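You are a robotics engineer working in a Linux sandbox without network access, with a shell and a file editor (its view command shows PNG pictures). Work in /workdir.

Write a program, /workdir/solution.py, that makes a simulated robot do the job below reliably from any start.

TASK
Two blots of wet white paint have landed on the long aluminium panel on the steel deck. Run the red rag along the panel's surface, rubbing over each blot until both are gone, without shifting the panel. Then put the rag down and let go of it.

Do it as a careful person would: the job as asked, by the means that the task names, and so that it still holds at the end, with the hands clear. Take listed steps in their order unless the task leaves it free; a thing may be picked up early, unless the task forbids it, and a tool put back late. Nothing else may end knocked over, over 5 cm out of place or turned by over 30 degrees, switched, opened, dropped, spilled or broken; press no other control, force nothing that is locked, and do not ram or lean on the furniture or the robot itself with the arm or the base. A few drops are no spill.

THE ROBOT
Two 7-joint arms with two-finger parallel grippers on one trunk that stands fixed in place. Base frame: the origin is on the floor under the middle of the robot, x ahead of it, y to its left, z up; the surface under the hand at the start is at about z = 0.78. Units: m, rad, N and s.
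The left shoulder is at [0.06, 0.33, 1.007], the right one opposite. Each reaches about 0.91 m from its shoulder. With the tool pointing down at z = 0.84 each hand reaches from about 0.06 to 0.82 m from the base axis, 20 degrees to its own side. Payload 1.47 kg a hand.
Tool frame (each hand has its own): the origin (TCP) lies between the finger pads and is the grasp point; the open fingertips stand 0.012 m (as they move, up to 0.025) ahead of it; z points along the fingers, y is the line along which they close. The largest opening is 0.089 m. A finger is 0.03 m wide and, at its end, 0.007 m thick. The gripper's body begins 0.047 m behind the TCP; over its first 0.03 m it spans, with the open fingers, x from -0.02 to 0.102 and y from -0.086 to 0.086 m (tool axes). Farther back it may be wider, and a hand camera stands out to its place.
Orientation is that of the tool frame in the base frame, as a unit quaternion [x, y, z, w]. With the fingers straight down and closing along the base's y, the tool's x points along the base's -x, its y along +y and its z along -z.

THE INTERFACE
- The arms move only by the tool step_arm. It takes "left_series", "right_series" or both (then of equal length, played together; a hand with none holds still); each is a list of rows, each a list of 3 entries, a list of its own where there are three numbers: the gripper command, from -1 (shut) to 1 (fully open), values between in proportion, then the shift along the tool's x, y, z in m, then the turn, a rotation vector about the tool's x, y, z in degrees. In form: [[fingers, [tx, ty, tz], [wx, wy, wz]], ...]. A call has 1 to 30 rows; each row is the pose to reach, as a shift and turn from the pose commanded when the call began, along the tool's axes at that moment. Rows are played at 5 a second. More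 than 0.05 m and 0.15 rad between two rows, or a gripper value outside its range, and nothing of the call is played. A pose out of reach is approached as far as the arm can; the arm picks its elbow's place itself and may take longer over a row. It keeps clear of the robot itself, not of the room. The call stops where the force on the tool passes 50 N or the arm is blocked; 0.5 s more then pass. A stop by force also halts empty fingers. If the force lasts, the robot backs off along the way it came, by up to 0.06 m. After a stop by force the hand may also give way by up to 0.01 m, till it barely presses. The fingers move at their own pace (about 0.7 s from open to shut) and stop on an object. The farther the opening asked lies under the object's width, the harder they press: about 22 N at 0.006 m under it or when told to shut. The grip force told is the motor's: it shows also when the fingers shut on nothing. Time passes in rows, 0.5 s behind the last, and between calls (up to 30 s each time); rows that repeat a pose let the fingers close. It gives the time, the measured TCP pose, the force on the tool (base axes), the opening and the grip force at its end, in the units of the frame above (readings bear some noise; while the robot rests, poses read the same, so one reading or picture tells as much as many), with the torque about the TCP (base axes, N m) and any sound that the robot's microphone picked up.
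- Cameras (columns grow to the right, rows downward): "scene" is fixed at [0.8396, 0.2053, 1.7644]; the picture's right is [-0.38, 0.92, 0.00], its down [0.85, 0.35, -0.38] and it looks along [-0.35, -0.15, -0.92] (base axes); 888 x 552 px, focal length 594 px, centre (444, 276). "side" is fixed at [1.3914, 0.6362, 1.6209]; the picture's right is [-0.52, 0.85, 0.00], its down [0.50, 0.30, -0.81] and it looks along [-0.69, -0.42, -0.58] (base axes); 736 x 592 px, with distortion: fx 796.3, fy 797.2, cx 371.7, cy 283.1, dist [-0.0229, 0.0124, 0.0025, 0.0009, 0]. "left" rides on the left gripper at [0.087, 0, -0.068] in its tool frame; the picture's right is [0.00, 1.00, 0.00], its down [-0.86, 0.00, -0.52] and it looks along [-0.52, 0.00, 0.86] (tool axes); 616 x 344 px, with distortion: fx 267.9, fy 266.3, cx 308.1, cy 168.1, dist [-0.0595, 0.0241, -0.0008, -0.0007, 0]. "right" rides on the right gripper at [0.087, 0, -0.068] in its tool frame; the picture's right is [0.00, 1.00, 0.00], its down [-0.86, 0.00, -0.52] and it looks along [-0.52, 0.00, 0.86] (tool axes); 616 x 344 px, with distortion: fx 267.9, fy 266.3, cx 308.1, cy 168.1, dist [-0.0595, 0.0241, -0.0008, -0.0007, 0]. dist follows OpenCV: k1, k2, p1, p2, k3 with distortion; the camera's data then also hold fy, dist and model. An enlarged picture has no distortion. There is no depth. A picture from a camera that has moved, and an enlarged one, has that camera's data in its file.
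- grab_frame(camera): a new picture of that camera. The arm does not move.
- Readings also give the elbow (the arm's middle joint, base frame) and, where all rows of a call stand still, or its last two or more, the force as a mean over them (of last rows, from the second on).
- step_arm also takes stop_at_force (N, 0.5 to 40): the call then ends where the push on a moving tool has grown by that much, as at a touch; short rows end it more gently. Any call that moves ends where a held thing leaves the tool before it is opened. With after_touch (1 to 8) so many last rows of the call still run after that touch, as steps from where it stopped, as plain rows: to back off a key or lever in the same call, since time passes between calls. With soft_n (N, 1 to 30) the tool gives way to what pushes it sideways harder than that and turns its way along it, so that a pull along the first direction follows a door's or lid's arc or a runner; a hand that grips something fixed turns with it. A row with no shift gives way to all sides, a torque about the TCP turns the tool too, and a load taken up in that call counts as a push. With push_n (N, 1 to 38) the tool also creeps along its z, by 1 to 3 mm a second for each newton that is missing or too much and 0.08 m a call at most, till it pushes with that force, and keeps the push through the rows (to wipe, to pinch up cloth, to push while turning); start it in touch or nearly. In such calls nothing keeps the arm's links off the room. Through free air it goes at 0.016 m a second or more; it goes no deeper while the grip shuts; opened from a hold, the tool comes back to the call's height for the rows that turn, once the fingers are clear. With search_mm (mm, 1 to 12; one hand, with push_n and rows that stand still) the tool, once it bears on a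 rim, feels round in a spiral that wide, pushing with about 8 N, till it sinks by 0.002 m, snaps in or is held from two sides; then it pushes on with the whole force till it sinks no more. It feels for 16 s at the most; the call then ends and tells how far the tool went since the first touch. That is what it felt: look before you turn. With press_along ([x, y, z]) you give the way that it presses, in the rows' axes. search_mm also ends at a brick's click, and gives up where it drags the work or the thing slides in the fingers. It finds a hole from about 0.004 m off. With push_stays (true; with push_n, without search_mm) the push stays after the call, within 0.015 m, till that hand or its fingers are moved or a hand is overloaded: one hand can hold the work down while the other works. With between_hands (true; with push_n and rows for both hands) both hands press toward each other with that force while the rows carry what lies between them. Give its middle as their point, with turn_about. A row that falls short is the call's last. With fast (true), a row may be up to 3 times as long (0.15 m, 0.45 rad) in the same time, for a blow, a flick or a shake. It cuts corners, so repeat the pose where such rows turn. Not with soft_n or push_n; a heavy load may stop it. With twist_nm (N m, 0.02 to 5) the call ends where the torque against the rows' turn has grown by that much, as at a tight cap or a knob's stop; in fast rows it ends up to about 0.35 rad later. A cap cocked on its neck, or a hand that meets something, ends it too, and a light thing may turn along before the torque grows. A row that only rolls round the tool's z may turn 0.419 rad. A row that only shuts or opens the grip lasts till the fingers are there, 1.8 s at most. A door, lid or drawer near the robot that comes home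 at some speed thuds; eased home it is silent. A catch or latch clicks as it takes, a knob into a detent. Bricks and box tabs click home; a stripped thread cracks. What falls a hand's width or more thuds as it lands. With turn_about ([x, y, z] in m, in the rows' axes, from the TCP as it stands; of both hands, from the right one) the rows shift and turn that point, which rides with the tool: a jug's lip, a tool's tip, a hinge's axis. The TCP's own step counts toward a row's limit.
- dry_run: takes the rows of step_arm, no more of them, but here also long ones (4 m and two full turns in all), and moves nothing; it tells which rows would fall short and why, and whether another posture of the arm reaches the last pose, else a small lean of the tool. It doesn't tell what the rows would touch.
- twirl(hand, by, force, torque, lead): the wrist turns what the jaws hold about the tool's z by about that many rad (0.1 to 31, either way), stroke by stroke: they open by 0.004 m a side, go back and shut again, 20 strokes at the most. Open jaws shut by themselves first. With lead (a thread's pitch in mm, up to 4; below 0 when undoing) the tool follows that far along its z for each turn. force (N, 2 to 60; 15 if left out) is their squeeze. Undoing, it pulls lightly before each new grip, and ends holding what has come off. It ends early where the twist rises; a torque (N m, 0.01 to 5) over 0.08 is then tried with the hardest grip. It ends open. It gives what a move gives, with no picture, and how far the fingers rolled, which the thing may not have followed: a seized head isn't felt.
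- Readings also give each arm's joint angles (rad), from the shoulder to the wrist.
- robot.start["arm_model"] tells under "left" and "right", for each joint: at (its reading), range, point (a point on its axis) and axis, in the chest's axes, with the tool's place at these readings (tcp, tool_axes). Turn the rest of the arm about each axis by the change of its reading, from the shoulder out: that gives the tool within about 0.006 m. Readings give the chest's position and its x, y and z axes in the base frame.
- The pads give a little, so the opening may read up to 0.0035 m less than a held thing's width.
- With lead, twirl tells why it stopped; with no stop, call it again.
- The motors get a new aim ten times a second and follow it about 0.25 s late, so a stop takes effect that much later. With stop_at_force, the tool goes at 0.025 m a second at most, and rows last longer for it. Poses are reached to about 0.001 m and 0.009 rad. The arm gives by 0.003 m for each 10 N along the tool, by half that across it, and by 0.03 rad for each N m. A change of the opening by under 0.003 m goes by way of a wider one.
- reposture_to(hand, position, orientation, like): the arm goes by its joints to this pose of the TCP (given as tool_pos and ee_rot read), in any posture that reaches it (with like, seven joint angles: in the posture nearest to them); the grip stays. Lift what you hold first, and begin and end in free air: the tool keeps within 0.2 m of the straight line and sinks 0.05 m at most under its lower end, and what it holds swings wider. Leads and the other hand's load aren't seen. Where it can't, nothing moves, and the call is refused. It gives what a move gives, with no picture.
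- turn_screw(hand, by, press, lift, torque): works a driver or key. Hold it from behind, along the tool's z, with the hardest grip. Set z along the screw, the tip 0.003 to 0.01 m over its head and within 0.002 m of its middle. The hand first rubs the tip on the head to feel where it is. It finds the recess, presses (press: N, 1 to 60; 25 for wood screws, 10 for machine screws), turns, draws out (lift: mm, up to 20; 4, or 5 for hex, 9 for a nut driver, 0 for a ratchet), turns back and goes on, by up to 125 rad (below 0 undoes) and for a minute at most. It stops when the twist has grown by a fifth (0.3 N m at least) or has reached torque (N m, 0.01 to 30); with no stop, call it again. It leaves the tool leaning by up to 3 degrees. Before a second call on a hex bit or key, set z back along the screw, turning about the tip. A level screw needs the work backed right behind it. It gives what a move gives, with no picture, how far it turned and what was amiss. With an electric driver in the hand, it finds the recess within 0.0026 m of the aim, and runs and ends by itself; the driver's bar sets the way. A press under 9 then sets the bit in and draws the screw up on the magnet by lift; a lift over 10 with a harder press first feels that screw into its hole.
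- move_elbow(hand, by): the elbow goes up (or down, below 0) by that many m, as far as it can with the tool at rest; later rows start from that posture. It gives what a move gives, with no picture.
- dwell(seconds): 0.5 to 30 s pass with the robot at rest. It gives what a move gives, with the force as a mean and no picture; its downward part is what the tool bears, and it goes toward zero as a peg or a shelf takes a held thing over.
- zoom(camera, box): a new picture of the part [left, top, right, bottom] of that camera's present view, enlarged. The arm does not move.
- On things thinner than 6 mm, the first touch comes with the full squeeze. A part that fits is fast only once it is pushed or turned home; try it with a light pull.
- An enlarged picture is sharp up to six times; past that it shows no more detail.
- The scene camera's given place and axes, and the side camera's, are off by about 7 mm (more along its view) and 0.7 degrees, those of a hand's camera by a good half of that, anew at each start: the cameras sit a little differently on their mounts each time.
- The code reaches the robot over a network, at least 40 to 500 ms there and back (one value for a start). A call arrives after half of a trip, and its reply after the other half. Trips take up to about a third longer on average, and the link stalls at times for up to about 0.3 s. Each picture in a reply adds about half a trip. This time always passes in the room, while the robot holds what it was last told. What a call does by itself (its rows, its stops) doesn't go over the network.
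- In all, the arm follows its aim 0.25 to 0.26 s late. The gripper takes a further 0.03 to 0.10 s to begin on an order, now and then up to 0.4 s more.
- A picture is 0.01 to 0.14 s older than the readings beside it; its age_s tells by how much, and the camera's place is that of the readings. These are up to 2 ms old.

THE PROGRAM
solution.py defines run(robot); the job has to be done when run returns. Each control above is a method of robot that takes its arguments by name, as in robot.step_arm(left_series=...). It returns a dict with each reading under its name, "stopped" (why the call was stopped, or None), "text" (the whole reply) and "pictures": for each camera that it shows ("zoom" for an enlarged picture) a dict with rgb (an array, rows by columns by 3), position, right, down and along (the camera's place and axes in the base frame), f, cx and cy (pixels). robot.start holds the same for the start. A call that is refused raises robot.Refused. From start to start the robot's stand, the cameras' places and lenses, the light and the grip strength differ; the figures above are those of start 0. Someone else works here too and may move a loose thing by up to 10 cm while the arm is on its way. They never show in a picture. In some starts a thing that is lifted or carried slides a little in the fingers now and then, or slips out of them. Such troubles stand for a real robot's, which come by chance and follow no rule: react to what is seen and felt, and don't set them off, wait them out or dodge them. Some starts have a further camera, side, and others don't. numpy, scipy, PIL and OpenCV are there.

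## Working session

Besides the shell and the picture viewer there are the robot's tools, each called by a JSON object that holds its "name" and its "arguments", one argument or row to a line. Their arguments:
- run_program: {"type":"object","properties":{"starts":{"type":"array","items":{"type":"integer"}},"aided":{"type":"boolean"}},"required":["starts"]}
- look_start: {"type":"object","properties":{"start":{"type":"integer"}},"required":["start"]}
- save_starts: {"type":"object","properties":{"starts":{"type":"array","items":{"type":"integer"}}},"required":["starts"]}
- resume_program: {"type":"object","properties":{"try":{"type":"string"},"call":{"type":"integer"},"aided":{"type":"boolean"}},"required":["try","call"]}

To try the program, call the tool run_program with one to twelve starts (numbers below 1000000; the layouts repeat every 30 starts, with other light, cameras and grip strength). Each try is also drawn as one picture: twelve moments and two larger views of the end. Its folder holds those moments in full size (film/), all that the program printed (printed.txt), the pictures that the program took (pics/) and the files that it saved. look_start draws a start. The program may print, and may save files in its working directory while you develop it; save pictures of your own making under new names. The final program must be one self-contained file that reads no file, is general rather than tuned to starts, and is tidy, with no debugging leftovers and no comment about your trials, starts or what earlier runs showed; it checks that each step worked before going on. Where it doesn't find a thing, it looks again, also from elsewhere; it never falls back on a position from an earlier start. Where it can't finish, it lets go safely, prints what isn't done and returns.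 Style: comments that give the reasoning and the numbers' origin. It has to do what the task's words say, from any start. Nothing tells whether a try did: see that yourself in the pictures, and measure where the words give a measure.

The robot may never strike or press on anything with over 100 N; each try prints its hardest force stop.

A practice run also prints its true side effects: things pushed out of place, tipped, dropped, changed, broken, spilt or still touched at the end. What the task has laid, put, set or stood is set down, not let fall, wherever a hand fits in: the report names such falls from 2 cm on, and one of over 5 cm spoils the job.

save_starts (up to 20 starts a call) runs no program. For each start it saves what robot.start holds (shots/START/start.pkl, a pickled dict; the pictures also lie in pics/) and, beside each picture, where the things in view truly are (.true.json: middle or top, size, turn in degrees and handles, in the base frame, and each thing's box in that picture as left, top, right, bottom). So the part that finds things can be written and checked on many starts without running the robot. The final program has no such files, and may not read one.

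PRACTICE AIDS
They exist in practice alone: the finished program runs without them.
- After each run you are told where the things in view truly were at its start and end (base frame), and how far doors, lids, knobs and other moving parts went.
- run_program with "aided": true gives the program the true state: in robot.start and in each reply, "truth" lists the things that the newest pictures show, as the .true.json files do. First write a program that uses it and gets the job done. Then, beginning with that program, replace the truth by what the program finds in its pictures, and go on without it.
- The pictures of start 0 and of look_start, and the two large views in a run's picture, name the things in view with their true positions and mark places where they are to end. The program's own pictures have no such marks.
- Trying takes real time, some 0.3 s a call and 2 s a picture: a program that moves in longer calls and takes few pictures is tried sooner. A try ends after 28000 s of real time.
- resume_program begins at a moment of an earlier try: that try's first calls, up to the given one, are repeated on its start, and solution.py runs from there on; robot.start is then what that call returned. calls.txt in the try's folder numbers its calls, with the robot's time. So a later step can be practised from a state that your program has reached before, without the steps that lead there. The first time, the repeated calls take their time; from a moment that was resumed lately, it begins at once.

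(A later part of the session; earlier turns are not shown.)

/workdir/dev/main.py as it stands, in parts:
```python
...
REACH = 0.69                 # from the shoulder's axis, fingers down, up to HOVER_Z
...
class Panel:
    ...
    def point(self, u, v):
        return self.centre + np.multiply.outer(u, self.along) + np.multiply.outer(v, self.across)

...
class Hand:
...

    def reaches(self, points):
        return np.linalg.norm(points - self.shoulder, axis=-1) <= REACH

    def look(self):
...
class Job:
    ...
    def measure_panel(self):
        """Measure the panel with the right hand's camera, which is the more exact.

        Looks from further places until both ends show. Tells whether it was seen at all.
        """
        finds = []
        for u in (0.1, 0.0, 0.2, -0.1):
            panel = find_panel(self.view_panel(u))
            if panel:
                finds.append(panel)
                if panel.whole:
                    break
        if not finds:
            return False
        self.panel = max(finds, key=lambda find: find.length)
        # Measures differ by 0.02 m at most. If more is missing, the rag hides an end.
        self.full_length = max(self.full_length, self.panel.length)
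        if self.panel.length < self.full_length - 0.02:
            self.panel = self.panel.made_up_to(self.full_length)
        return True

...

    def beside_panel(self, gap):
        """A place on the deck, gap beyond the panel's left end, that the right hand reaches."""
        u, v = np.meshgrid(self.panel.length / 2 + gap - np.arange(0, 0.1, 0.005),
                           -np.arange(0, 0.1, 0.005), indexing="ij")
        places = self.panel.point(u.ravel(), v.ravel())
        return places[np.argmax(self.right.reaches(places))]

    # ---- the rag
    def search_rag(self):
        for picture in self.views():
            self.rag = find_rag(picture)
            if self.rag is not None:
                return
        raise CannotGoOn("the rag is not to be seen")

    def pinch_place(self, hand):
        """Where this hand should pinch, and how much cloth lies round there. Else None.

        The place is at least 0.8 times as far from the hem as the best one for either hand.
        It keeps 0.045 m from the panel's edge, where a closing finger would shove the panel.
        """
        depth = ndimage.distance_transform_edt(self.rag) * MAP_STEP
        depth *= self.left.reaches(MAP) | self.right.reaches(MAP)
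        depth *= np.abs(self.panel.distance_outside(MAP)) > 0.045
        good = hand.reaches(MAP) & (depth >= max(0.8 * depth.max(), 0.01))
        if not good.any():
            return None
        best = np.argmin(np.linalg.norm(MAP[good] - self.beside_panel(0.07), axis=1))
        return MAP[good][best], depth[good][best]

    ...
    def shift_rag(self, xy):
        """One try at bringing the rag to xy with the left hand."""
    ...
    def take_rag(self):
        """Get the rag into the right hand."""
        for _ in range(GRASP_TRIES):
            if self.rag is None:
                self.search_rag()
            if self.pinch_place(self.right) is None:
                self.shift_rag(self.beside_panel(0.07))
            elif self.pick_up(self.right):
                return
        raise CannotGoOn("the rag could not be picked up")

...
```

View /workdir/v.png

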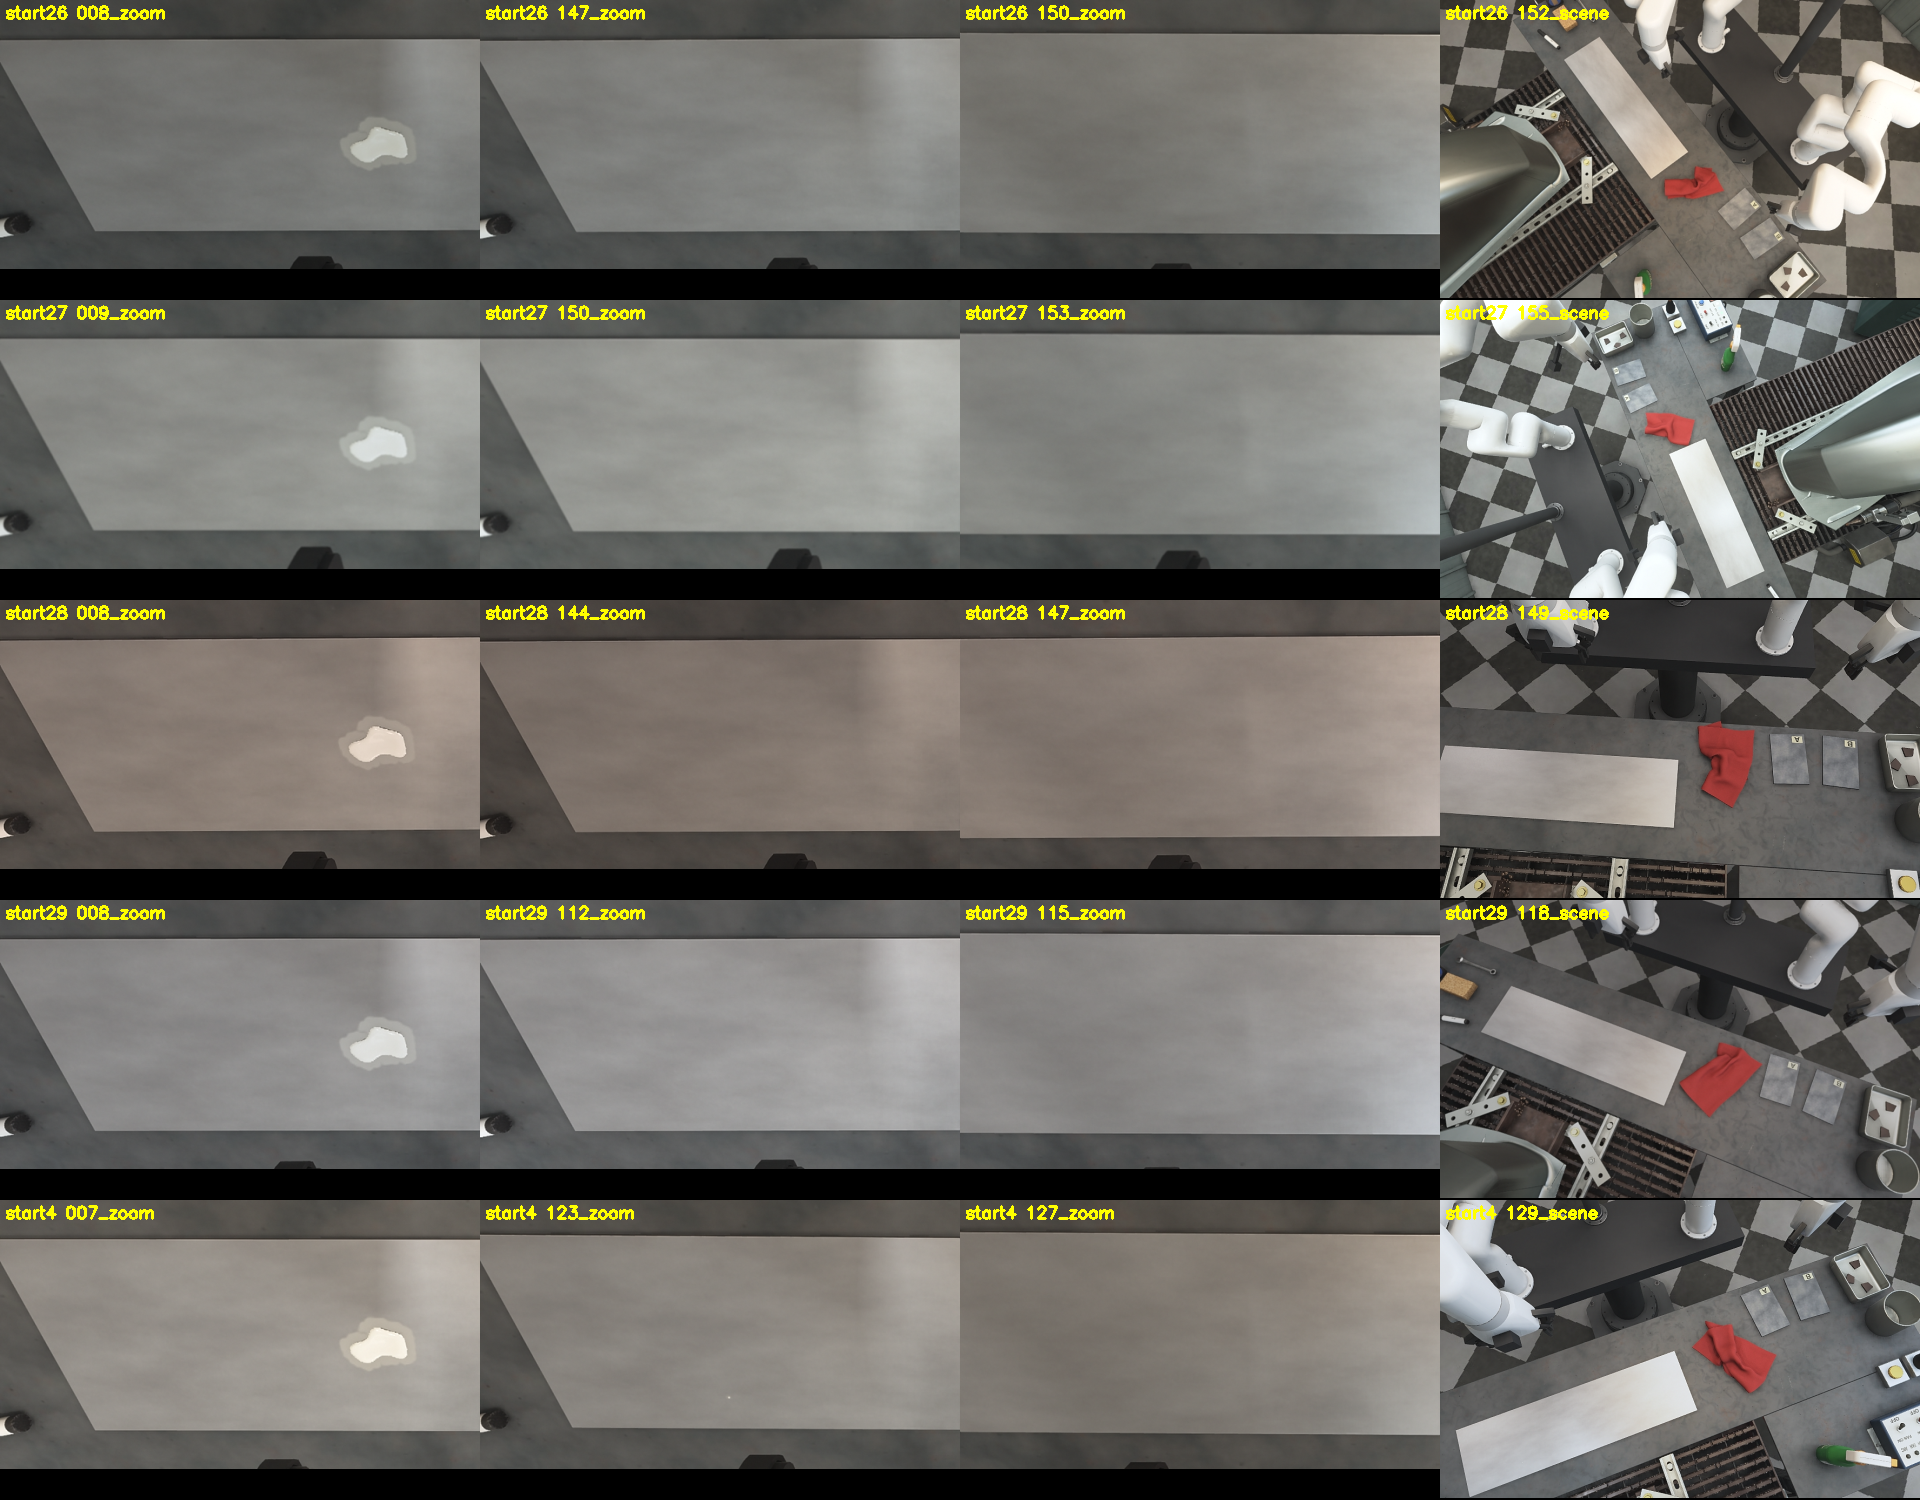

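```bash
cd /workdir && python3 - <<'E'
s=open('dev/main.py').read()
def rep(a,b):
    global s
    assert s.count(a)==1,(s.count(a),a)
    s=s.replace(a,b)
rep('''    def reaches(self, points):
        return np.linalg.norm(points - self.shoulder, axis=-1) <= REACH
''','''    def reaches(self, points, spare=0):
        return np.linalg.norm(points - self.shoulder, axis=-1) <= REACH - spare
''')
rep("    def beside_panel(self, gap):\n","    def beside_panel(self, gap, spare=0):\n")
rep('''        return places[np.argmax(self.right.reaches(places))]
''','''        return places[np.argmax(self.right.reaches(places, spare))]

    def handover_place(self):
        """Where the left hand leaves the rag for the right one.

        Open fingers there stay 0.03 m off the panel. The rag's middle trails some 0.03 m
        behind the pinch that drags it, so that much reach is kept to spare.
        """
        return self.beside_panel(0.07, spare=0.03)
''')
rep("MAP[good] - self.beside_panel(0.07), axis=1))","MAP[good] - self.handover_place(), axis=1))")
rep("self.shift_rag(self.beside_panel(0.07))","self.shift_rag(self.handover_place())")
rep("        # Measures differ by 0.02 m at most. If more is missing, the rag hides an end.\n",
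    "        # The camera's error explains up to 0.02 m. If more is missing, the rag hides an end.\n")
rep('''                self.search_rag()
                self.shift_rag(self.panel.point(self.panel.length / 2 + 0.17, 0))
''','''                self.search_rag()               # 0.17 m is half the rag's diagonal
                self.shift_rag(self.panel.point(self.panel.length / 2 + 0.17, 0))
''')
open('dev/main.py','w').write(s)
E
awk 'length>100{print FILENAME":"FNR": "length}' dev/main.py; sed -n '1,300p' dev/main.py
```

```text
"""Wipe the wet paint off the aluminium panel with the red rag, then put the rag down.

The right hand's camera finds the panel and the paint. The right hand pinches the rag near
its middle, so that cloth lies under and around both fingertips; where it cannot reach that
far, the left hand first brings the rag over. It rubs to and fro along the panel with a light
push, sets the rag down on the deck and looks again. What is left gets another round.

Everything of interest is flat, so pictures are resampled onto the plane of the panel's top
and measured there. Lengths are in m, angles in rad, forces in N.
"""
from dataclasses import dataclass, replace

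import cv2
import numpy as np
from scipy import ndimage
from scipy.spatial.transform import Rotation

DECK_Z = 0.78                # given with the task; every contact is felt for, not assumed
TOP_Z = DECK_Z + 0.003       # the panel and the flat rag are a few mm thick
HOVER_Z = DECK_Z + 0.12      # fingertips 0.1 m up: clear of a crumpled rag
RAG_LOOK_Z = DECK_Z + 0.28   # from here the whole rag fits in a hand's picture
LOOK_Z = DECK_Z + 0.34       # from here the whole panel does
REACH = 0.69                 # from the shoulder's axis, fingers down, up to HOVER_Z

OPEN, SHUT = 1.0, -1.0
BITE = 0.3                   # 0.058 m open: gathers a fold about as deep as the finger pads
EMPTY = 0.002                # a fold of rag keeps the fingers some 0.006 m apart
TOUCH = 3                    # well above the force reading's noise of about 0.5 N
PINCH_PUSH = 6               # enough for the fingertips to drag the cloth together
WIPE_PUSH = 5                # drags with 1 to 2 N, far less than the panel's grip on the deck
CARRY = 0.045                # lifts the rag over the panel's edge and leaves it spread out

ROUNDS = 6                   # of wiping and looking again
GRASP_TRIES = 8              # looks and pinches to get the rag into the right hand
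SLIP_TRIES = 5               # new grasps within one round

MAP_STEP = 0.002             # about one pixel of a hand's camera at LOOK_Z
MAP = np.stack(np.meshgrid(np.arange(0.25, 1.0, MAP_STEP),       # all that the arms reach
                           np.arange(-1.0, 0.8, MAP_STEP), indexing="ij"), axis=-1)


class Slipped(Exception):
    """The rag has left the fingers."""


class CannotGoOn(Exception):
    """A step failed and trying again did not help."""


# ------------------------------------------------------------------------------- seeing

def project(picture, points):
    """Pixel columns and rows of xy points at TOP_Z, with the lens's distortion."""
    heights = np.full(points.shape[:-1] + (1,), TOP_Z)
    ray = np.concatenate([points, heights], axis=-1) - picture["position"]
    depth = np.maximum(ray @ picture["along"], 1e-3)
    # 1.5 lies outside every picture; farther out the lens's polynomial could fold back in.
    x = np.clip(ray @ picture["right"] / depth, -1.5, 1.5)
    y = np.clip(ray @ picture["down"] / depth, -1.5, 1.5)
    k1, k2, p1, p2, k3 = picture.get("dist", np.zeros(5))
    r2 = x * x + y * y
    radial = 1 + r2 * (k1 + r2 * (k2 + r2 * k3))
    x, y = (x * radial + 2 * p1 * x * y + p2 * (r2 + 2 * x * x),
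            y * radial + 2 * p2 * x * y + p1 * (r2 + 2 * y * y))
    return picture["f"] * x + picture["cx"], picture.get("fy", picture["f"]) * y + picture["cy"]


def sample(picture, grid):
    """The picture's colours at a grid of xy points, and which of them it shows at all."""
    col, row = project(picture, grid)
    height, width = picture["rgb"].shape[:2]
    rgb = cv2.remap(picture["rgb"].astype(np.float32), col.astype(np.float32),
                    row.astype(np.float32), cv2.INTER_LINEAR, borderMode=cv2.BORDER_REPLICATE)
    return rgb, (col >= 1) & (col <= width - 2) & (row >= 1) & (row <= height - 2)


def is_red(rgb):
    """The rag has 2 to 3 times as much red as green or blue; rust and cork stay under 1.5."""
    return rgb[..., 0] > 1.7 * np.maximum(rgb[..., 1:].max(axis=-1), 25)


def lightness(rgb):
    """Log of green and blue: differences are contrasts, whatever the exposure; red is dark."""
    return np.log(rgb[..., 1:].mean(axis=-1) + 10)


def find_rag(picture):
    """The rag as a mask on MAP: the largest red patch, if it has 40 cm2. Else None."""
    rgb, seen = sample(picture, MAP)
    labels, count = ndimage.label(ndimage.binary_opening(is_red(rgb) & seen, iterations=2))
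    if count == 0:
        return None
    rag = labels == 1 + np.argmax(np.bincount(labels.ravel())[1:])
    return ndimage.binary_fill_holes(rag) if rag.sum() * MAP_STEP ** 2 > 0.004 else None


def rag_lies_at(picture, xy, radius):
    """Whether a disc about xy is covered with the rag."""
    rgb, seen = sample(picture, MAP)
    disc = seen & (np.linalg.norm(MAP - xy, axis=-1) < radius)
    return disc.any() and is_red(rgb)[disc].mean() > 0.9


@dataclass
class Panel:
    """A rectangle. From its middle, u runs along it to the left and v across it, ahead."""
    centre: np.ndarray
    along: np.ndarray
    length: float
    width: float
    ends: tuple = (0, 0)     # the shares of its left and right end that were seen

    @property
    def whole(self):
        return min(self.ends) > 0.5

    @property
    def across(self):
        return np.array([self.along[1], -self.along[0]])

    def point(self, u, v):
        return self.centre + np.multiply.outer(u, self.along) + np.multiply.outer(v, self.across)

    def made_up_to(self, length):
        """The same rectangle with a known length, added at the end that was less well seen."""
        toward = 1 if self.ends[0] < self.ends[1] else -1
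        return replace(self, centre=self.point(toward * (length - self.length) / 2, 0),
                       length=length)

    def distance_outside(self, points):
        """How far points lie outside the outline; below 0 on the panel."""
        offset = points - self.centre
        return np.maximum(np.abs(offset @ self.along) - self.length / 2,
                          np.abs(offset @ self.across) - self.width / 2)


def trace_side(picture, middle, outward, span):
    """Follow the step from light panel to dark deck within 0.01 m of one side of a rectangle.

    Gives the share of the side that shows it, and how far out it lies at the middle and
    how that grows along the side (outward turned a quarter clockwise).
    """
    at = np.arange(-span / 2 + 0.01, span / 2 - 0.01, 0.004)
    out = np.arange(-13, 14) * 0.001
    tangent = np.array([outward[1], -outward[0]])
    rgb, seen = sample(picture, middle + at[:, None, None] * tangent + out[:, None] * outward)
    light = lightness(rgb)
    step = light[:, :-6] - light[:, 6:]
    # Even at its dullest the aluminium is a fifth lighter than the deck. A hem is no edge.
    found = (step.max(axis=1) > 0.12) & (seen & ~is_red(rgb)).all(axis=1)
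    if found.sum() < 10:
        return 0.0, 0.0, 0.0
    at, offset = at[found], out[3:-3][step.argmax(axis=1)][found]
    slope = np.median((offset[len(at) // 2:][:len(at) // 2] - offset[:len(at) // 2])
                      / (at[len(at) // 2:][:len(at) // 2] - at[:len(at) // 2]))
    return found.mean(), np.median(offset - slope * at), slope


def fit_to_edges(picture, rough):
    """Move a rough rectangle's sides onto the edges; also gives how much of them shows."""
    along, across = rough.along, rough.across
    sides = [trace_side(picture, rough.centre + outward * size / 2, outward, span)
             for outward, size, span in ((along, rough.length, rough.width),
                                         (-along, rough.length, rough.width),
                                         (across, rough.width, rough.length),
                                         (-across, rough.width, rough.length))]
    shown, (left, right, far, near), slopes = np.array(sides).T
    turned = along - across * slopes[2:].mean()
    panel = Panel(rough.centre + along * (left - right) / 2 + across * (far - near) / 2,
                  turned / np.linalg.norm(turned), rough.length + left + right,
                  rough.width + far + near)
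    # A finger across the panel looks like an end, but then a long side runs on past it.
    for index, end in enumerate((1, -1)):
        for side in (1, -1):
            beyond = panel.point(end * (panel.length / 2 + 0.05), side * panel.width / 2)
            if trace_side(picture, beyond, side * panel.across, 0.08)[0] > 0.7:
                shown[index] = 0
    return replace(panel, ends=tuple(shown[:2])), shown


def find_panel(picture):
    """The panel: a long, smooth rectangle that is lighter than its surroundings. Else None.

    Its brightness changes too much with the glare for any threshold, so it is found as a
    patch without edges, at several limits to suit the camera's grain and sharpness.
    """
    rgb, seen = sample(picture, MAP)
    slope = ndimage.gaussian_gradient_magnitude(lightness(rgb), 1.2)
    best, best_score = None, 0
    for limit in (0.008, 0.012, 0.018, 0.027, 0.04):
        smooth = seen & (slope < limit) & ~is_red(rgb)
        labels, _ = ndimage.label(ndimage.binary_opening(smooth, iterations=2))
        areas = np.bincount(labels.ravel())[1:] * MAP_STEP ** 2
        for index in np.flatnonzero(areas > 0.04):      # well over a test plate's size
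            centre, size, degrees = cv2.minAreaRect(MAP[labels == index + 1].astype(np.float32))
            fill = areas[index] / (size[0] * size[1])
            if max(size) < 2 * min(size) or min(size) < 0.1 or fill < 0.7:
                continue
            angle = np.radians(degrees + (90 if size[1] > size[0] else 0)) % np.pi
            # The blurred edge takes about 0.004 m from each side of the patch.
            rough = Panel(np.array(centre), np.array([np.cos(angle), np.sin(angle)]),
                          max(size) + 0.008, min(size) + 0.008)
            panel, shown = fit_to_edges(picture, rough)
            score = panel.whole + fill * shown.mean() * panel.length
            if shown[2:].min() > 0.6 and score > best_score:
                best, best_score = panel, score
    return best


def outline_fit(picture, panel):
    """Shares of the panel's outline that lie on edges: left in place, and shifted at best.

    For the fixed camera: arms hide parts of the outline there, which lowers both alike.
    """
    shift, in_place = round(0.12 / MAP_STEP), round(0.03 / MAP_STEP)   # the latter: its error
    half_u, half_v = round(panel.length / 2 / MAP_STEP), round(panel.width / 2 / MAP_STEP)
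    v, u = np.mgrid[-half_v - shift:half_v + shift + 1, -half_u - shift:half_u + shift + 1]
    rgb, seen = sample(picture, panel.point(u * MAP_STEP, v * MAP_STEP))
    hits = 0
    for axis in (0, 1):
        rise = ndimage.gaussian_filter1d(lightness(rgb), 1.5, axis=axis, order=1)
        for sign, index in ((1, 0), (-1, -1)):
            edges = ndimage.maximum_filter(seen & (sign * rise > 0.03), 5)
            side = np.zeros((2 * half_v + 1, 2 * half_u + 1), np.float32)
            np.moveaxis(side, axis, 0)[index] = 1
            hits = hits + cv2.matchTemplate(edges.astype(np.float32), side, cv2.TM_CCORR)
    share = hits / (4 * (half_u + half_v + 1))
    near = slice(shift - in_place, shift + in_place + 1)
    return share[near, near].max(), share.max()


def find_paint(picture, panel, u_range):
    """Boxes [u low, u high, v low, v high] round the paint on a part of the panel.

    Reflections in the aluminium are as white as paint, but blurred. Paint has sharp edges,
    so detail of 1 to 3 mm tells them apart, for blots and single drops alike.
    """
    step = 0.0005
    half_v = panel.width / 2 - 0.012            # keeps the panel's own edge out
    v, u = np.meshgrid(np.arange(-half_v, half_v, step), np.arange(*u_range, step), indexing="ij")
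    rgb, seen = sample(picture, panel.point(u, v))
    light = lightness(rgb)
    # Leave out the rag and the black fingers, with 0.012 m round them for their shadows.
    bare = ndimage.minimum_filter(seen & ~is_red(rgb) & (light > np.median(light) - 0.7), 49)
    if not bare.any():
        return []
    detail = np.abs(ndimage.gaussian_filter(light, 1.2) - ndimage.gaussian_filter(light, 5))
    # The median is two thirds of the grain's deviation, so this is 8 deviations at least.
    marks = bare & (detail > max(0.03, 12 * np.median(detail[bare])))
    groups, count = ndimage.label(ndimage.maximum_filter(marks, 31))    # joins within 0.015 m
    spots = [marks & (groups == label) for label in range(1, count + 1)]
    return [np.array([u[spot].min(), u[spot].max(), v[spot].min(), v[spot].max()])
            for spot in spots if spot.sum() >= 6]       # a drop of 1.5 mm covers 7 cells


# ----------------------------------------------------------------------------- planning

def plan_strokes(panel, spots):
    """Strokes (u from, u to, v, m per row) that rub to and fro over all the spots.

    The rag shoves a ridge of paint ahead while it soaks it up, and leaves the rest where the
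    stroke ends. So a stroke ends 0.04 m past the paint, and the next starts 0.05 m farther
    out and takes that rest back along the panel, with the rag's other side.
    """
    last_u, last_v = panel.length / 2 - 0.03, panel.width / 2 - 0.025   # fingers on the panel
    spots = sorted(spots, key=lambda spot: spot[2] + spot[3])
    strokes = []
    while spots:
        # The pressed cloth clears a band of some 0.05 m; spots in one band share strokes.
        band = np.array([spot for spot in spots if spot[2:].mean() < spots[0][2:].mean() + 0.03])
        spots = spots[len(band):]
        (low, _, near, _), (_, high, _, far) = band.min(axis=0), band.max(axis=0)
        swing = np.clip((far - near) / 2 - 0.015, 0.012, 0.03)  # a finger is 0.03 m wide
        for count, side in enumerate((0, 1, -1, 0)):
            ends = (high + 0.09, low - 0.04) if count % 2 == 0 else (low - 0.09, high + 0.04)
            v = np.clip((near + far) / 2 + side * swing, -last_v, last_v)
            # The first stroke meets the bulk of the paint: 0.03 m/s lets it soak in.
            strokes.append((*np.clip(ends, -last_u, last_u), v, 0.008 if count else 0.006))
    return strokes


# ------------------------------------------------------------------------------- moving

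def pointing_down(yaw):
    """Fingers down; at yaw 0 they close along y and the camera is on the robot's side."""
    return Rotation.from_euler("z", yaw) * Rotation.from_quat([0, 1, 0, 0])


class Hand:
    """One arm, moved by places in the base frame, with the fingers pointing down."""

    def __init__(self, robot, name, readings, work_yaw, parking):
        self.robot, self.name, self.readings = robot, name, readings
        self.work_yaw, self.parking = work_yaw, np.array(parking)
        self.side = 1 if name == "left" else -1
        self.shoulder = np.array([0.06, 0.33 * self.side])
        self.start_joints = readings[name + "_joint angles"]
        self.grip = OPEN
        self.holding = False
```

```bash
cd /workdir && sed -n '286,426p' dev/main.py
```

```text
    return Rotation.from_euler("z", yaw) * Rotation.from_quat([0, 1, 0, 0])


class Hand:
    """One arm, moved by places in the base frame, with the fingers pointing down."""

    def __init__(self, robot, name, readings, work_yaw, parking):
        self.robot, self.name, self.readings = robot, name, readings
        self.work_yaw, self.parking = work_yaw, np.array(parking)
        self.side = 1 if name == "left" else -1
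        self.shoulder = np.array([0.06, 0.33 * self.side])
        self.start_joints = readings[name + "_joint angles"]
        self.grip = OPEN
        self.holding = False

    @property
    def position(self):
        return np.array(self.readings[self.name + "_tool_pos"])

    @property
    def rotation(self):
        return Rotation.from_quat(self.readings[self.name + "_ee_rot"])

    @property
    def yaw(self):
        """The wrist turns outward only, so yaw is counted within 180 degrees of that side."""
        x, y, _ = self.rotation.apply([-1, 0, 0])
        middle = self.side * np.pi / 2
        return (np.arctan2(y, x) - middle + np.pi) % (2 * np.pi) - np.pi + middle

    @property
    def has_cloth(self):
        return self.readings[self.name + "_width"] > EMPTY

    def reaches(self, points, spare=0):
        return np.linalg.norm(points - self.shoulder, axis=-1) <= REACH - spare

    def look(self):
        return self.robot.grab_frame(camera=self.name)["pictures"][self.name]

    def play(self, poses, **options):
        """Play poses (grip, position, rotation) as one call; gives why it stopped, if it did."""
        to_tool, origin = self.rotation.inv(), self.position
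        rows = [[float(grip), to_tool.apply(position - origin).tolist(),
                 np.degrees((to_tool * rotation).as_rotvec()).tolist()]
                for grip, position, rotation in poses]
        reply = self.robot.step_arm(**{self.name + "_series": rows}, **options)
        self.readings.update(reply)
        self.grip = poses[-1][0]
        if self.holding and not self.has_cloth:
            raise Slipped
        return reply["stopped"]

    def glide(self, xy, z, step, yaw=None, **options):
        """Go in a straight line, step m to a row; gives why it stopped, if it did."""
        start, start_yaw = self.position, self.yaw
        shift = np.append(xy, z) - start
        turn = 0 if yaw is None else yaw - start_yaw
        lean = (pointing_down(start_yaw).inv() * self.rotation).as_rotvec()
        count = int(max(np.linalg.norm(shift) / step,
                        (abs(turn) + np.linalg.norm(lean)) / 0.13)) + 1     # 0.15 is allowed
        poses = [(self.grip, start + shift * part,
                  pointing_down(start_yaw + turn * part) * Rotation.from_rotvec(lean * (1 - part)))
                 for part in np.arange(1, count + 1) / count]
        for first in range(0, count, 22):       # keeps one call's turn under 180 degrees
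            stopped = self.play(poses[first:first + 22], **options)
            if stopped:
                return stopped
        return None

    def move(self, xy, z, step=0.04, yaw=None):
        """Go through free air, and make sure that the hand got there."""
        for _ in range(2):
            stopped = self.glide(xy, z, step, yaw)
            if not stopped and np.linalg.norm(self.position - np.append(xy, z)) < 0.015:
                return
        raise CannotGoOn(f"the {self.name} hand did not get to {np.round(xy, 2)} "
                         f"({stopped or 'out of reach'})")

    def carry(self, xy):
        self.move(xy, self.position[2], 0.015)

    def rise(self, by):
        self.move(self.position[:2], self.position[2] + by, 0.015)

    def go_up_to(self, xy, z):
        """Take the empty hand, open, to a high place, as near to xy as it reaches there."""
        offset = xy - self.shoulder
        xy = self.shoulder + offset * min(1, 0.6 / np.linalg.norm(offset))
        # At yaw 0 the wrist joint ends where the arm points straight ahead; keep 0.22 from it.
        yaw = self.side * max(0, self.side * np.arctan2(offset[1], offset[0]) + 0.22)
        self.grip = OPEN
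        self.glide(xy, z, 0.04, yaw)
        # The elbow wanders from move to move; set it back before a joint reaches its end.
        if abs(self.readings[self.name + "_joint angles"][2] - self.start_joints[2]) > 0.8:
            try:
                self.readings.update(self.robot.reposture_to(
                    hand=self.name, position=[*map(float, xy), z], like=self.start_joints,
                    orientation=pointing_down(yaw).as_quat().tolist()))
            except self.robot.Refused:
                pass                            # nothing has moved, and the old posture serves

    def park(self):
        if np.linalg.norm(self.position - np.append(self.parking, LOOK_Z)) > 0.02:
            self.go_up_to(self.parking, LOOK_Z)

    def touch_down(self):
        """Sink till the fingertips bear on something within 0.04 m of the deck."""
        for _ in range(3):
            touched = self.glide(self.position[:2], DECK_Z, 0.005, stop_at_force=TOUCH)
            if touched and self.position[2] < DECK_Z + 0.065:   # they stand 0.025 m ahead
                return
        raise CannotGoOn(f"the {self.name} hand did not feel the surface where it should be")

    def pinch(self):
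        """From HOVER_Z, gather a fold of the cloth below and lift it. Tells whether it holds."""
        self.move(self.position[:2], DECK_Z + 0.06, 0.02)
        self.touch_down()
        # The fingertips move ahead as they shut; small steps let the push stay even.
        grips = [BITE, *np.linspace(BITE, SHUT, 5), SHUT]
        self.play([(grip, self.position, self.rotation) for grip in grips], push_n=PINCH_PUSH)
        self.rise(CARRY)
        self.holding = self.has_cloth
        if not self.holding:
            self.let_go()
        return self.holding

    def let_go(self):
        self.holding = False
        self.play([(BITE, self.position + [0, 0, 0.001], self.rotation)] * 2)
        self.move(self.position[:2], HOVER_Z, 0.02)

    def set_down(self, xy):
        self.carry(xy)
        self.touch_down()
        self.let_go()


# ------------------------------------------------------------------------------ the job

class Job:
```

```bash
cd /workdir && wc -l dev/main.py && cat dev/main.py | sed -n 1,420p
```

```text
679 dev/main.py
"""Wipe the wet paint off the aluminium panel with the red rag, then put the rag down.

The right hand's camera finds the panel and the paint. The right hand pinches the rag near
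its middle, so that cloth lies under and around both fingertips; where it cannot reach that
far, the left hand first brings the rag over. It rubs to and fro along the panel with a light
push, sets the rag down on the deck and looks again. What is left gets another round.

Everything of interest is flat, so pictures are resampled onto the plane of the panel's top
and measured there. Lengths are in m, angles in rad, forces in N.
"""
from dataclasses import dataclass, replace

import cv2
import numpy as np
from scipy import ndimage
from scipy.spatial.transform import Rotation

DECK_Z = 0.78                # given with the task; every contact is felt for, not assumed
TOP_Z = DECK_Z + 0.003       # the panel and the flat rag are a few mm thick
HOVER_Z = DECK_Z + 0.12      # fingertips 0.1 m up: clear of a crumpled rag
RAG_LOOK_Z = DECK_Z + 0.28   # from here the whole rag fits in a hand's picture
LOOK_Z = DECK_Z + 0.34       # from here the whole panel does
REACH = 0.69                 # from the shoulder's axis, fingers down, up to HOVER_Z

OPEN, SHUT = 1.0, -1.0
BITE = 0.3                   # 0.058 m open: gathers a fold about as deep as the finger pads
EMPTY = 0.002                # a fold of rag keeps the fingers some 0.006 m apart
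TOUCH = 3                    # well above the force reading's noise of about 0.5 N
PINCH_PUSH = 6               # enough for the fingertips to drag the cloth together
WIPE_PUSH = 5                # drags with 1 to 2 N, far less than the panel's grip on the deck
CARRY = 0.045                # lifts the rag over the panel's edge and leaves it spread out

ROUNDS = 6                   # of wiping and looking again
GRASP_TRIES = 8              # looks and pinches to get the rag into the right hand
SLIP_TRIES = 5               # new grasps within one round

MAP_STEP = 0.002             # about one pixel of a hand's camera at LOOK_Z
MAP = np.stack(np.meshgrid(np.arange(0.25, 1.0, MAP_STEP),       # all that the arms reach
                           np.arange(-1.0, 0.8, MAP_STEP), indexing="ij"), axis=-1)


class Slipped(Exception):
    """The rag has left the fingers."""


class CannotGoOn(Exception):
    """A step failed and trying again did not help."""


# ------------------------------------------------------------------------------- seeing

def project(picture, points):
    """Pixel columns and rows of xy points at TOP_Z, with the lens's distortion."""
    heights = np.full(points.shape[:-1] + (1,), TOP_Z)
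    ray = np.concatenate([points, heights], axis=-1) - picture["position"]
    depth = np.maximum(ray @ picture["along"], 1e-3)
    # 1.5 lies outside every picture; farther out the lens's polynomial could fold back in.
    x = np.clip(ray @ picture["right"] / depth, -1.5, 1.5)
    y = np.clip(ray @ picture["down"] / depth, -1.5, 1.5)
    k1, k2, p1, p2, k3 = picture.get("dist", np.zeros(5))
    r2 = x * x + y * y
    radial = 1 + r2 * (k1 + r2 * (k2 + r2 * k3))
    x, y = (x * radial + 2 * p1 * x * y + p2 * (r2 + 2 * x * x),
            y * radial + 2 * p2 * x * y + p1 * (r2 + 2 * y * y))
    return picture["f"] * x + picture["cx"], picture.get("fy", picture["f"]) * y + picture["cy"]


def sample(picture, grid):
    """The picture's colours at a grid of xy points, and which of them it shows at all."""
    col, row = project(picture, grid)
    height, width = picture["rgb"].shape[:2]
    rgb = cv2.remap(picture["rgb"].astype(np.float32), col.astype(np.float32),
                    row.astype(np.float32), cv2.INTER_LINEAR, borderMode=cv2.BORDER_REPLICATE)
    return rgb, (col >= 1) & (col <= width - 2) & (row >= 1) & (row <= height - 2)


def is_red(rgb):
    """The rag has 2 to 3 times as much red as green or blue; rust and cork stay under 1.5."""
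    return rgb[..., 0] > 1.7 * np.maximum(rgb[..., 1:].max(axis=-1), 25)


def lightness(rgb):
    """Log of green and blue: differences are contrasts, whatever the exposure; red is dark."""
    return np.log(rgb[..., 1:].mean(axis=-1) + 10)


def find_rag(picture):
    """The rag as a mask on MAP: the largest red patch, if it has 40 cm2. Else None."""
    rgb, seen = sample(picture, MAP)
    labels, count = ndimage.label(ndimage.binary_opening(is_red(rgb) & seen, iterations=2))
    if count == 0:
        return None
    rag = labels == 1 + np.argmax(np.bincount(labels.ravel())[1:])
    return ndimage.binary_fill_holes(rag) if rag.sum() * MAP_STEP ** 2 > 0.004 else None


def rag_lies_at(picture, xy, radius):
    """Whether a disc about xy is covered with the rag."""
    rgb, seen = sample(picture, MAP)
    disc = seen & (np.linalg.norm(MAP - xy, axis=-1) < radius)
    return disc.any() and is_red(rgb)[disc].mean() > 0.9


@dataclass
class Panel:
    """A rectangle. From its middle, u runs along it to the left and v across it, ahead."""
    centre: np.ndarray
    along: np.ndarray
    length: float
    width: float
    ends: tuple = (0, 0)     # the shares of its left and right end that were seen

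    @property
    def whole(self):
        return min(self.ends) > 0.5

    @property
    def across(self):
        return np.array([self.along[1], -self.along[0]])

    def point(self, u, v):
        return self.centre + np.multiply.outer(u, self.along) + np.multiply.outer(v, self.across)

    def made_up_to(self, length):
        """The same rectangle with a known length, added at the end that was less well seen."""
        toward = 1 if self.ends[0] < self.ends[1] else -1
        return replace(self, centre=self.point(toward * (length - self.length) / 2, 0),
                       length=length)

    def distance_outside(self, points):
        """How far points lie outside the outline; below 0 on the panel."""
        offset = points - self.centre
        return np.maximum(np.abs(offset @ self.along) - self.length / 2,
                          np.abs(offset @ self.across) - self.width / 2)


def trace_side(picture, middle, outward, span):
    """Follow the step from light panel to dark deck within 0.01 m of one side of a rectangle.

    Gives the share of the side that shows it, and how far out it lies at the middle and
    how that grows along the side (outward turned a quarter clockwise).
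    """
    at = np.arange(-span / 2 + 0.01, span / 2 - 0.01, 0.004)
    out = np.arange(-13, 14) * 0.001
    tangent = np.array([outward[1], -outward[0]])
    rgb, seen = sample(picture, middle + at[:, None, None] * tangent + out[:, None] * outward)
    light = lightness(rgb)
    step = light[:, :-6] - light[:, 6:]
    # Even at its dullest the aluminium is a fifth lighter than the deck. A hem is no edge.
    found = (step.max(axis=1) > 0.12) & (seen & ~is_red(rgb)).all(axis=1)
    if found.sum() < 10:
        return 0.0, 0.0, 0.0
    at, offset = at[found], out[3:-3][step.argmax(axis=1)][found]
    slope = np.median((offset[len(at) // 2:][:len(at) // 2] - offset[:len(at) // 2])
                      / (at[len(at) // 2:][:len(at) // 2] - at[:len(at) // 2]))
    return found.mean(), np.median(offset - slope * at), slope


def fit_to_edges(picture, rough):
    """Move a rough rectangle's sides onto the edges; also gives how much of them shows."""
    along, across = rough.along, rough.across
    sides = [trace_side(picture, rough.centre + outward * size / 2, outward, span)
             for outward, size, span in ((along, rough.length, rough.width),
                                         (-along, rough.length, rough.width),
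                                         (across, rough.width, rough.length),
                                         (-across, rough.width, rough.length))]
    shown, (left, right, far, near), slopes = np.array(sides).T
    turned = along - across * slopes[2:].mean()
    panel = Panel(rough.centre + along * (left - right) / 2 + across * (far - near) / 2,
                  turned / np.linalg.norm(turned), rough.length + left + right,
                  rough.width + far + near)
    # A finger across the panel looks like an end, but then a long side runs on past it.
    for index, end in enumerate((1, -1)):
        for side in (1, -1):
            beyond = panel.point(end * (panel.length / 2 + 0.05), side * panel.width / 2)
            if trace_side(picture, beyond, side * panel.across, 0.08)[0] > 0.7:
                shown[index] = 0
    return replace(panel, ends=tuple(shown[:2])), shown


def find_panel(picture):
    """The panel: a long, smooth rectangle that is lighter than its surroundings. Else None.

    Its brightness changes too much with the glare for any threshold, so it is found as a
    patch without edges, at several limits to suit the camera's grain and sharpness.
    """
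    rgb, seen = sample(picture, MAP)
    slope = ndimage.gaussian_gradient_magnitude(lightness(rgb), 1.2)
    best, best_score = None, 0
    for limit in (0.008, 0.012, 0.018, 0.027, 0.04):
        smooth = seen & (slope < limit) & ~is_red(rgb)
        labels, _ = ndimage.label(ndimage.binary_opening(smooth, iterations=2))
        areas = np.bincount(labels.ravel())[1:] * MAP_STEP ** 2
        for index in np.flatnonzero(areas > 0.04):      # well over a test plate's size
            centre, size, degrees = cv2.minAreaRect(MAP[labels == index + 1].astype(np.float32))
            fill = areas[index] / (size[0] * size[1])
            if max(size) < 2 * min(size) or min(size) < 0.1 or fill < 0.7:
                continue
            angle = np.radians(degrees + (90 if size[1] > size[0] else 0)) % np.pi
            # The blurred edge takes about 0.004 m from each side of the patch.
            rough = Panel(np.array(centre), np.array([np.cos(angle), np.sin(angle)]),
                          max(size) + 0.008, min(size) + 0.008)
            panel, shown = fit_to_edges(picture, rough)
            score = panel.whole + fill * shown.mean() * panel.length
            if shown[2:].min() > 0.6 and score > best_score:
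                best, best_score = panel, score
    return best


def outline_fit(picture, panel):
    """Shares of the panel's outline that lie on edges: left in place, and shifted at best.

    For the fixed camera: arms hide parts of the outline there, which lowers both alike.
    """
    shift, in_place = round(0.12 / MAP_STEP), round(0.03 / MAP_STEP)   # the latter: its error
    half_u, half_v = round(panel.length / 2 / MAP_STEP), round(panel.width / 2 / MAP_STEP)
    v, u = np.mgrid[-half_v - shift:half_v + shift + 1, -half_u - shift:half_u + shift + 1]
    rgb, seen = sample(picture, panel.point(u * MAP_STEP, v * MAP_STEP))
    hits = 0
    for axis in (0, 1):
        rise = ndimage.gaussian_filter1d(lightness(rgb), 1.5, axis=axis, order=1)
        for sign, index in ((1, 0), (-1, -1)):
            edges = ndimage.maximum_filter(seen & (sign * rise > 0.03), 5)
            side = np.zeros((2 * half_v + 1, 2 * half_u + 1), np.float32)
            np.moveaxis(side, axis, 0)[index] = 1
            hits = hits + cv2.matchTemplate(edges.astype(np.float32), side, cv2.TM_CCORR)
    share = hits / (4 * (half_u + half_v + 1))
    near = slice(shift - in_place, shift + in_place + 1)
    return share[near, near].max(), share.max()


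def find_paint(picture, panel, u_range):
    """Boxes [u low, u high, v low, v high] round the paint on a part of the panel.

    Reflections in the aluminium are as white as paint, but blurred. Paint has sharp edges,
    so detail of 1 to 3 mm tells them apart, for blots and single drops alike.
    """
    step = 0.0005
    half_v = panel.width / 2 - 0.012            # keeps the panel's own edge out
    v, u = np.meshgrid(np.arange(-half_v, half_v, step), np.arange(*u_range, step), indexing="ij")
    rgb, seen = sample(picture, panel.point(u, v))
    light = lightness(rgb)
    # Leave out the rag and the black fingers, with 0.012 m round them for their shadows.
    bare = ndimage.minimum_filter(seen & ~is_red(rgb) & (light > np.median(light) - 0.7), 49)
    if not bare.any():
        return []
    detail = np.abs(ndimage.gaussian_filter(light, 1.2) - ndimage.gaussian_filter(light, 5))
    # The median is two thirds of the grain's deviation, so this is 8 deviations at least.
    marks = bare & (detail > max(0.03, 12 * np.median(detail[bare])))
    groups, count = ndimage.label(ndimage.maximum_filter(marks, 31))    # joins within 0.015 m
    spots = [marks & (groups == label) for label in range(1, count + 1)]
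    return [np.array([u[spot].min(), u[spot].max(), v[spot].min(), v[spot].max()])
            for spot in spots if spot.sum() >= 6]       # a drop of 1.5 mm covers 7 cells


# ----------------------------------------------------------------------------- planning

def plan_strokes(panel, spots):
    """Strokes (u from, u to, v, m per row) that rub to and fro over all the spots.

    The rag shoves a ridge of paint ahead while it soaks it up, and leaves the rest where the
    stroke ends. So a stroke ends 0.04 m past the paint, and the next starts 0.05 m farther
    out and takes that rest back along the panel, with the rag's other side.
    """
    last_u, last_v = panel.length / 2 - 0.03, panel.width / 2 - 0.025   # fingers on the panel
    spots = sorted(spots, key=lambda spot: spot[2] + spot[3])
    strokes = []
    while spots:
        # The pressed cloth clears a band of some 0.05 m; spots in one band share strokes.
        band = np.array([spot for spot in spots if spot[2:].mean() < spots[0][2:].mean() + 0.03])
        spots = spots[len(band):]
        (low, _, near, _), (_, high, _, far) = band.min(axis=0), band.max(axis=0)
        swing = np.clip((far - near) / 2 - 0.015, 0.012, 0.03)  # a finger is 0.03 m wide
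        for count, side in enumerate((0, 1, -1, 0)):
            ends = (high + 0.09, low - 0.04) if count % 2 == 0 else (low - 0.09, high + 0.04)
            v = np.clip((near + far) / 2 + side * swing, -last_v, last_v)
            # The first stroke meets the bulk of the paint: 0.03 m/s lets it soak in.
            strokes.append((*np.clip(ends, -last_u, last_u), v, 0.008 if count else 0.006))
    return strokes


# ------------------------------------------------------------------------------- moving

def pointing_down(yaw):
    """Fingers down; at yaw 0 they close along y and the camera is on the robot's side."""
    return Rotation.from_euler("z", yaw) * Rotation.from_quat([0, 1, 0, 0])


class Hand:
    """One arm, moved by places in the base frame, with the fingers pointing down."""

    def __init__(self, robot, name, readings, work_yaw, parking):
        self.robot, self.name, self.readings = robot, name, readings
        self.work_yaw, self.parking = work_yaw, np.array(parking)
        self.side = 1 if name == "left" else -1
        self.shoulder = np.array([0.06, 0.33 * self.side])
        self.start_joints = readings[name + "_joint angles"]
        self.grip = OPEN
        self.holding = False

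    @property
    def position(self):
        return np.array(self.readings[self.name + "_tool_pos"])

    @property
    def rotation(self):
        return Rotation.from_quat(self.readings[self.name + "_ee_rot"])

    @property
    def yaw(self):
        """The wrist turns outward only, so yaw is counted within 180 degrees of that side."""
        x, y, _ = self.rotation.apply([-1, 0, 0])
        middle = self.side * np.pi / 2
        return (np.arctan2(y, x) - middle + np.pi) % (2 * np.pi) - np.pi + middle

    @property
    def has_cloth(self):
        return self.readings[self.name + "_width"] > EMPTY

    def reaches(self, points, spare=0):
        return np.linalg.norm(points - self.shoulder, axis=-1) <= REACH - spare

    def look(self):
        return self.robot.grab_frame(camera=self.name)["pictures"][self.name]

    def play(self, poses, **options):
        """Play poses (grip, position, rotation) as one call; gives why it stopped, if it did."""
        to_tool, origin = self.rotation.inv(), self.position
        rows = [[float(grip), to_tool.apply(position - origin).tolist(),
                 np.degrees((to_tool * rotation).as_rotvec()).tolist()]
                for grip, position, rotation in poses]
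        reply = self.robot.step_arm(**{self.name + "_series": rows}, **options)
        self.readings.update(reply)
        self.grip = poses[-1][0]
        if self.holding and not self.has_cloth:
            raise Slipped
        return reply["stopped"]

    def glide(self, xy, z, step, yaw=None, **options):
        """Go in a straight line, step m to a row; gives why it stopped, if it did."""
        start, start_yaw = self.position, self.yaw
        shift = np.append(xy, z) - start
        turn = 0 if yaw is None else yaw - start_yaw
        lean = (pointing_down(start_yaw).inv() * self.rotation).as_rotvec()
        count = int(max(np.linalg.norm(shift) / step,
                        (abs(turn) + np.linalg.norm(lean)) / 0.13)) + 1     # 0.15 is allowed
        poses = [(self.grip, start + shift * part,
                  pointing_down(start_yaw + turn * part) * Rotation.from_rotvec(lean * (1 - part)))
                 for part in np.arange(1, count + 1) / count]
        for first in range(0, count, 22):       # keeps one call's turn under 180 degrees
            stopped = self.play(poses[first:first + 22], **options)
            if stopped:
                return stopped
        return None

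    def move(self, xy, z, step=0.04, yaw=None):
        """Go through free air, and make sure that the hand got there."""
        for _ in range(2):
            stopped = self.glide(xy, z, step, yaw)
            if not stopped and np.linalg.norm(self.position - np.append(xy, z)) < 0.015:
                return
        raise CannotGoOn(f"the {self.name} hand did not get to {np.round(xy, 2)} "
                         f"({stopped or 'out of reach'})")

    def carry(self, xy):
        self.move(xy, self.position[2], 0.015)

    def rise(self, by):
        self.move(self.position[:2], self.position[2] + by, 0.015)

    def go_up_to(self, xy, z):
        """Take the empty hand, open, to a high place, as near to xy as it reaches there."""
        offset = xy - self.shoulder
        xy = self.shoulder + offset * min(1, 0.6 / np.linalg.norm(offset))
        # At yaw 0 the wrist joint ends where the arm points straight ahead; keep 0.22 from it.
        yaw = self.side * max(0, self.side * np.arctan2(offset[1], offset[0]) + 0.22)
        self.grip = OPEN
        self.glide(xy, z, 0.04, yaw)
        # The elbow wanders from move to move; set it back before a joint reaches its end.
        if abs(self.readings[self.name + "_joint angles"][2] - self.start_joints[2]) > 0.8:
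            try:
                self.readings.update(self.robot.reposture_to(
                    hand=self.name, position=[*map(float, xy), z], like=self.start_joints,
                    orientation=pointing_down(yaw).as_quat().tolist()))
            except self.robot.Refused:
                pass                            # nothing has moved, and the old posture serves

    def park(self):
        if np.linalg.norm(self.position - np.append(self.parking, LOOK_Z)) > 0.02:
            self.go_up_to(self.parking, LOOK_Z)

    def touch_down(self):
        """Sink till the fingertips bear on something within 0.04 m of the deck."""
        for _ in range(3):
            touched = self.glide(self.position[:2], DECK_Z, 0.005, stop_at_force=TOUCH)
            if touched and self.position[2] < DECK_Z + 0.065:   # they stand 0.025 m ahead
                return
        raise CannotGoOn(f"the {self.name} hand did not feel the surface where it should be")

    def pinch(self):
        """From HOVER_Z, gather a fold of the cloth below and lift it. Tells whether it holds."""
        self.move(self.position[:2], DECK_Z + 0.06, 0.02)
        self.touch_down()
        # The fingertips move ahead as they shut; small steps let the push stay even.
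        grips = [BITE, *np.linspace(BITE, SHUT, 5), SHUT]
        self.play([(grip, self.position, self.rotation) for grip in grips], push_n=PINCH_PUSH)
        self.rise(CARRY)
        self.holding = self.has_cloth
        if not self.holding:
            self.let_go()
        return self.holding

    def let_go(self):
        self.holding = False
        self.play([(BITE, self.position + [0, 0, 0.001], self.rotation)] * 2)
        self.move(self.position[:2], HOVER_Z, 0.02)

    def set_down(self, xy):
        self.carry(xy)
        self.touch_down()
```

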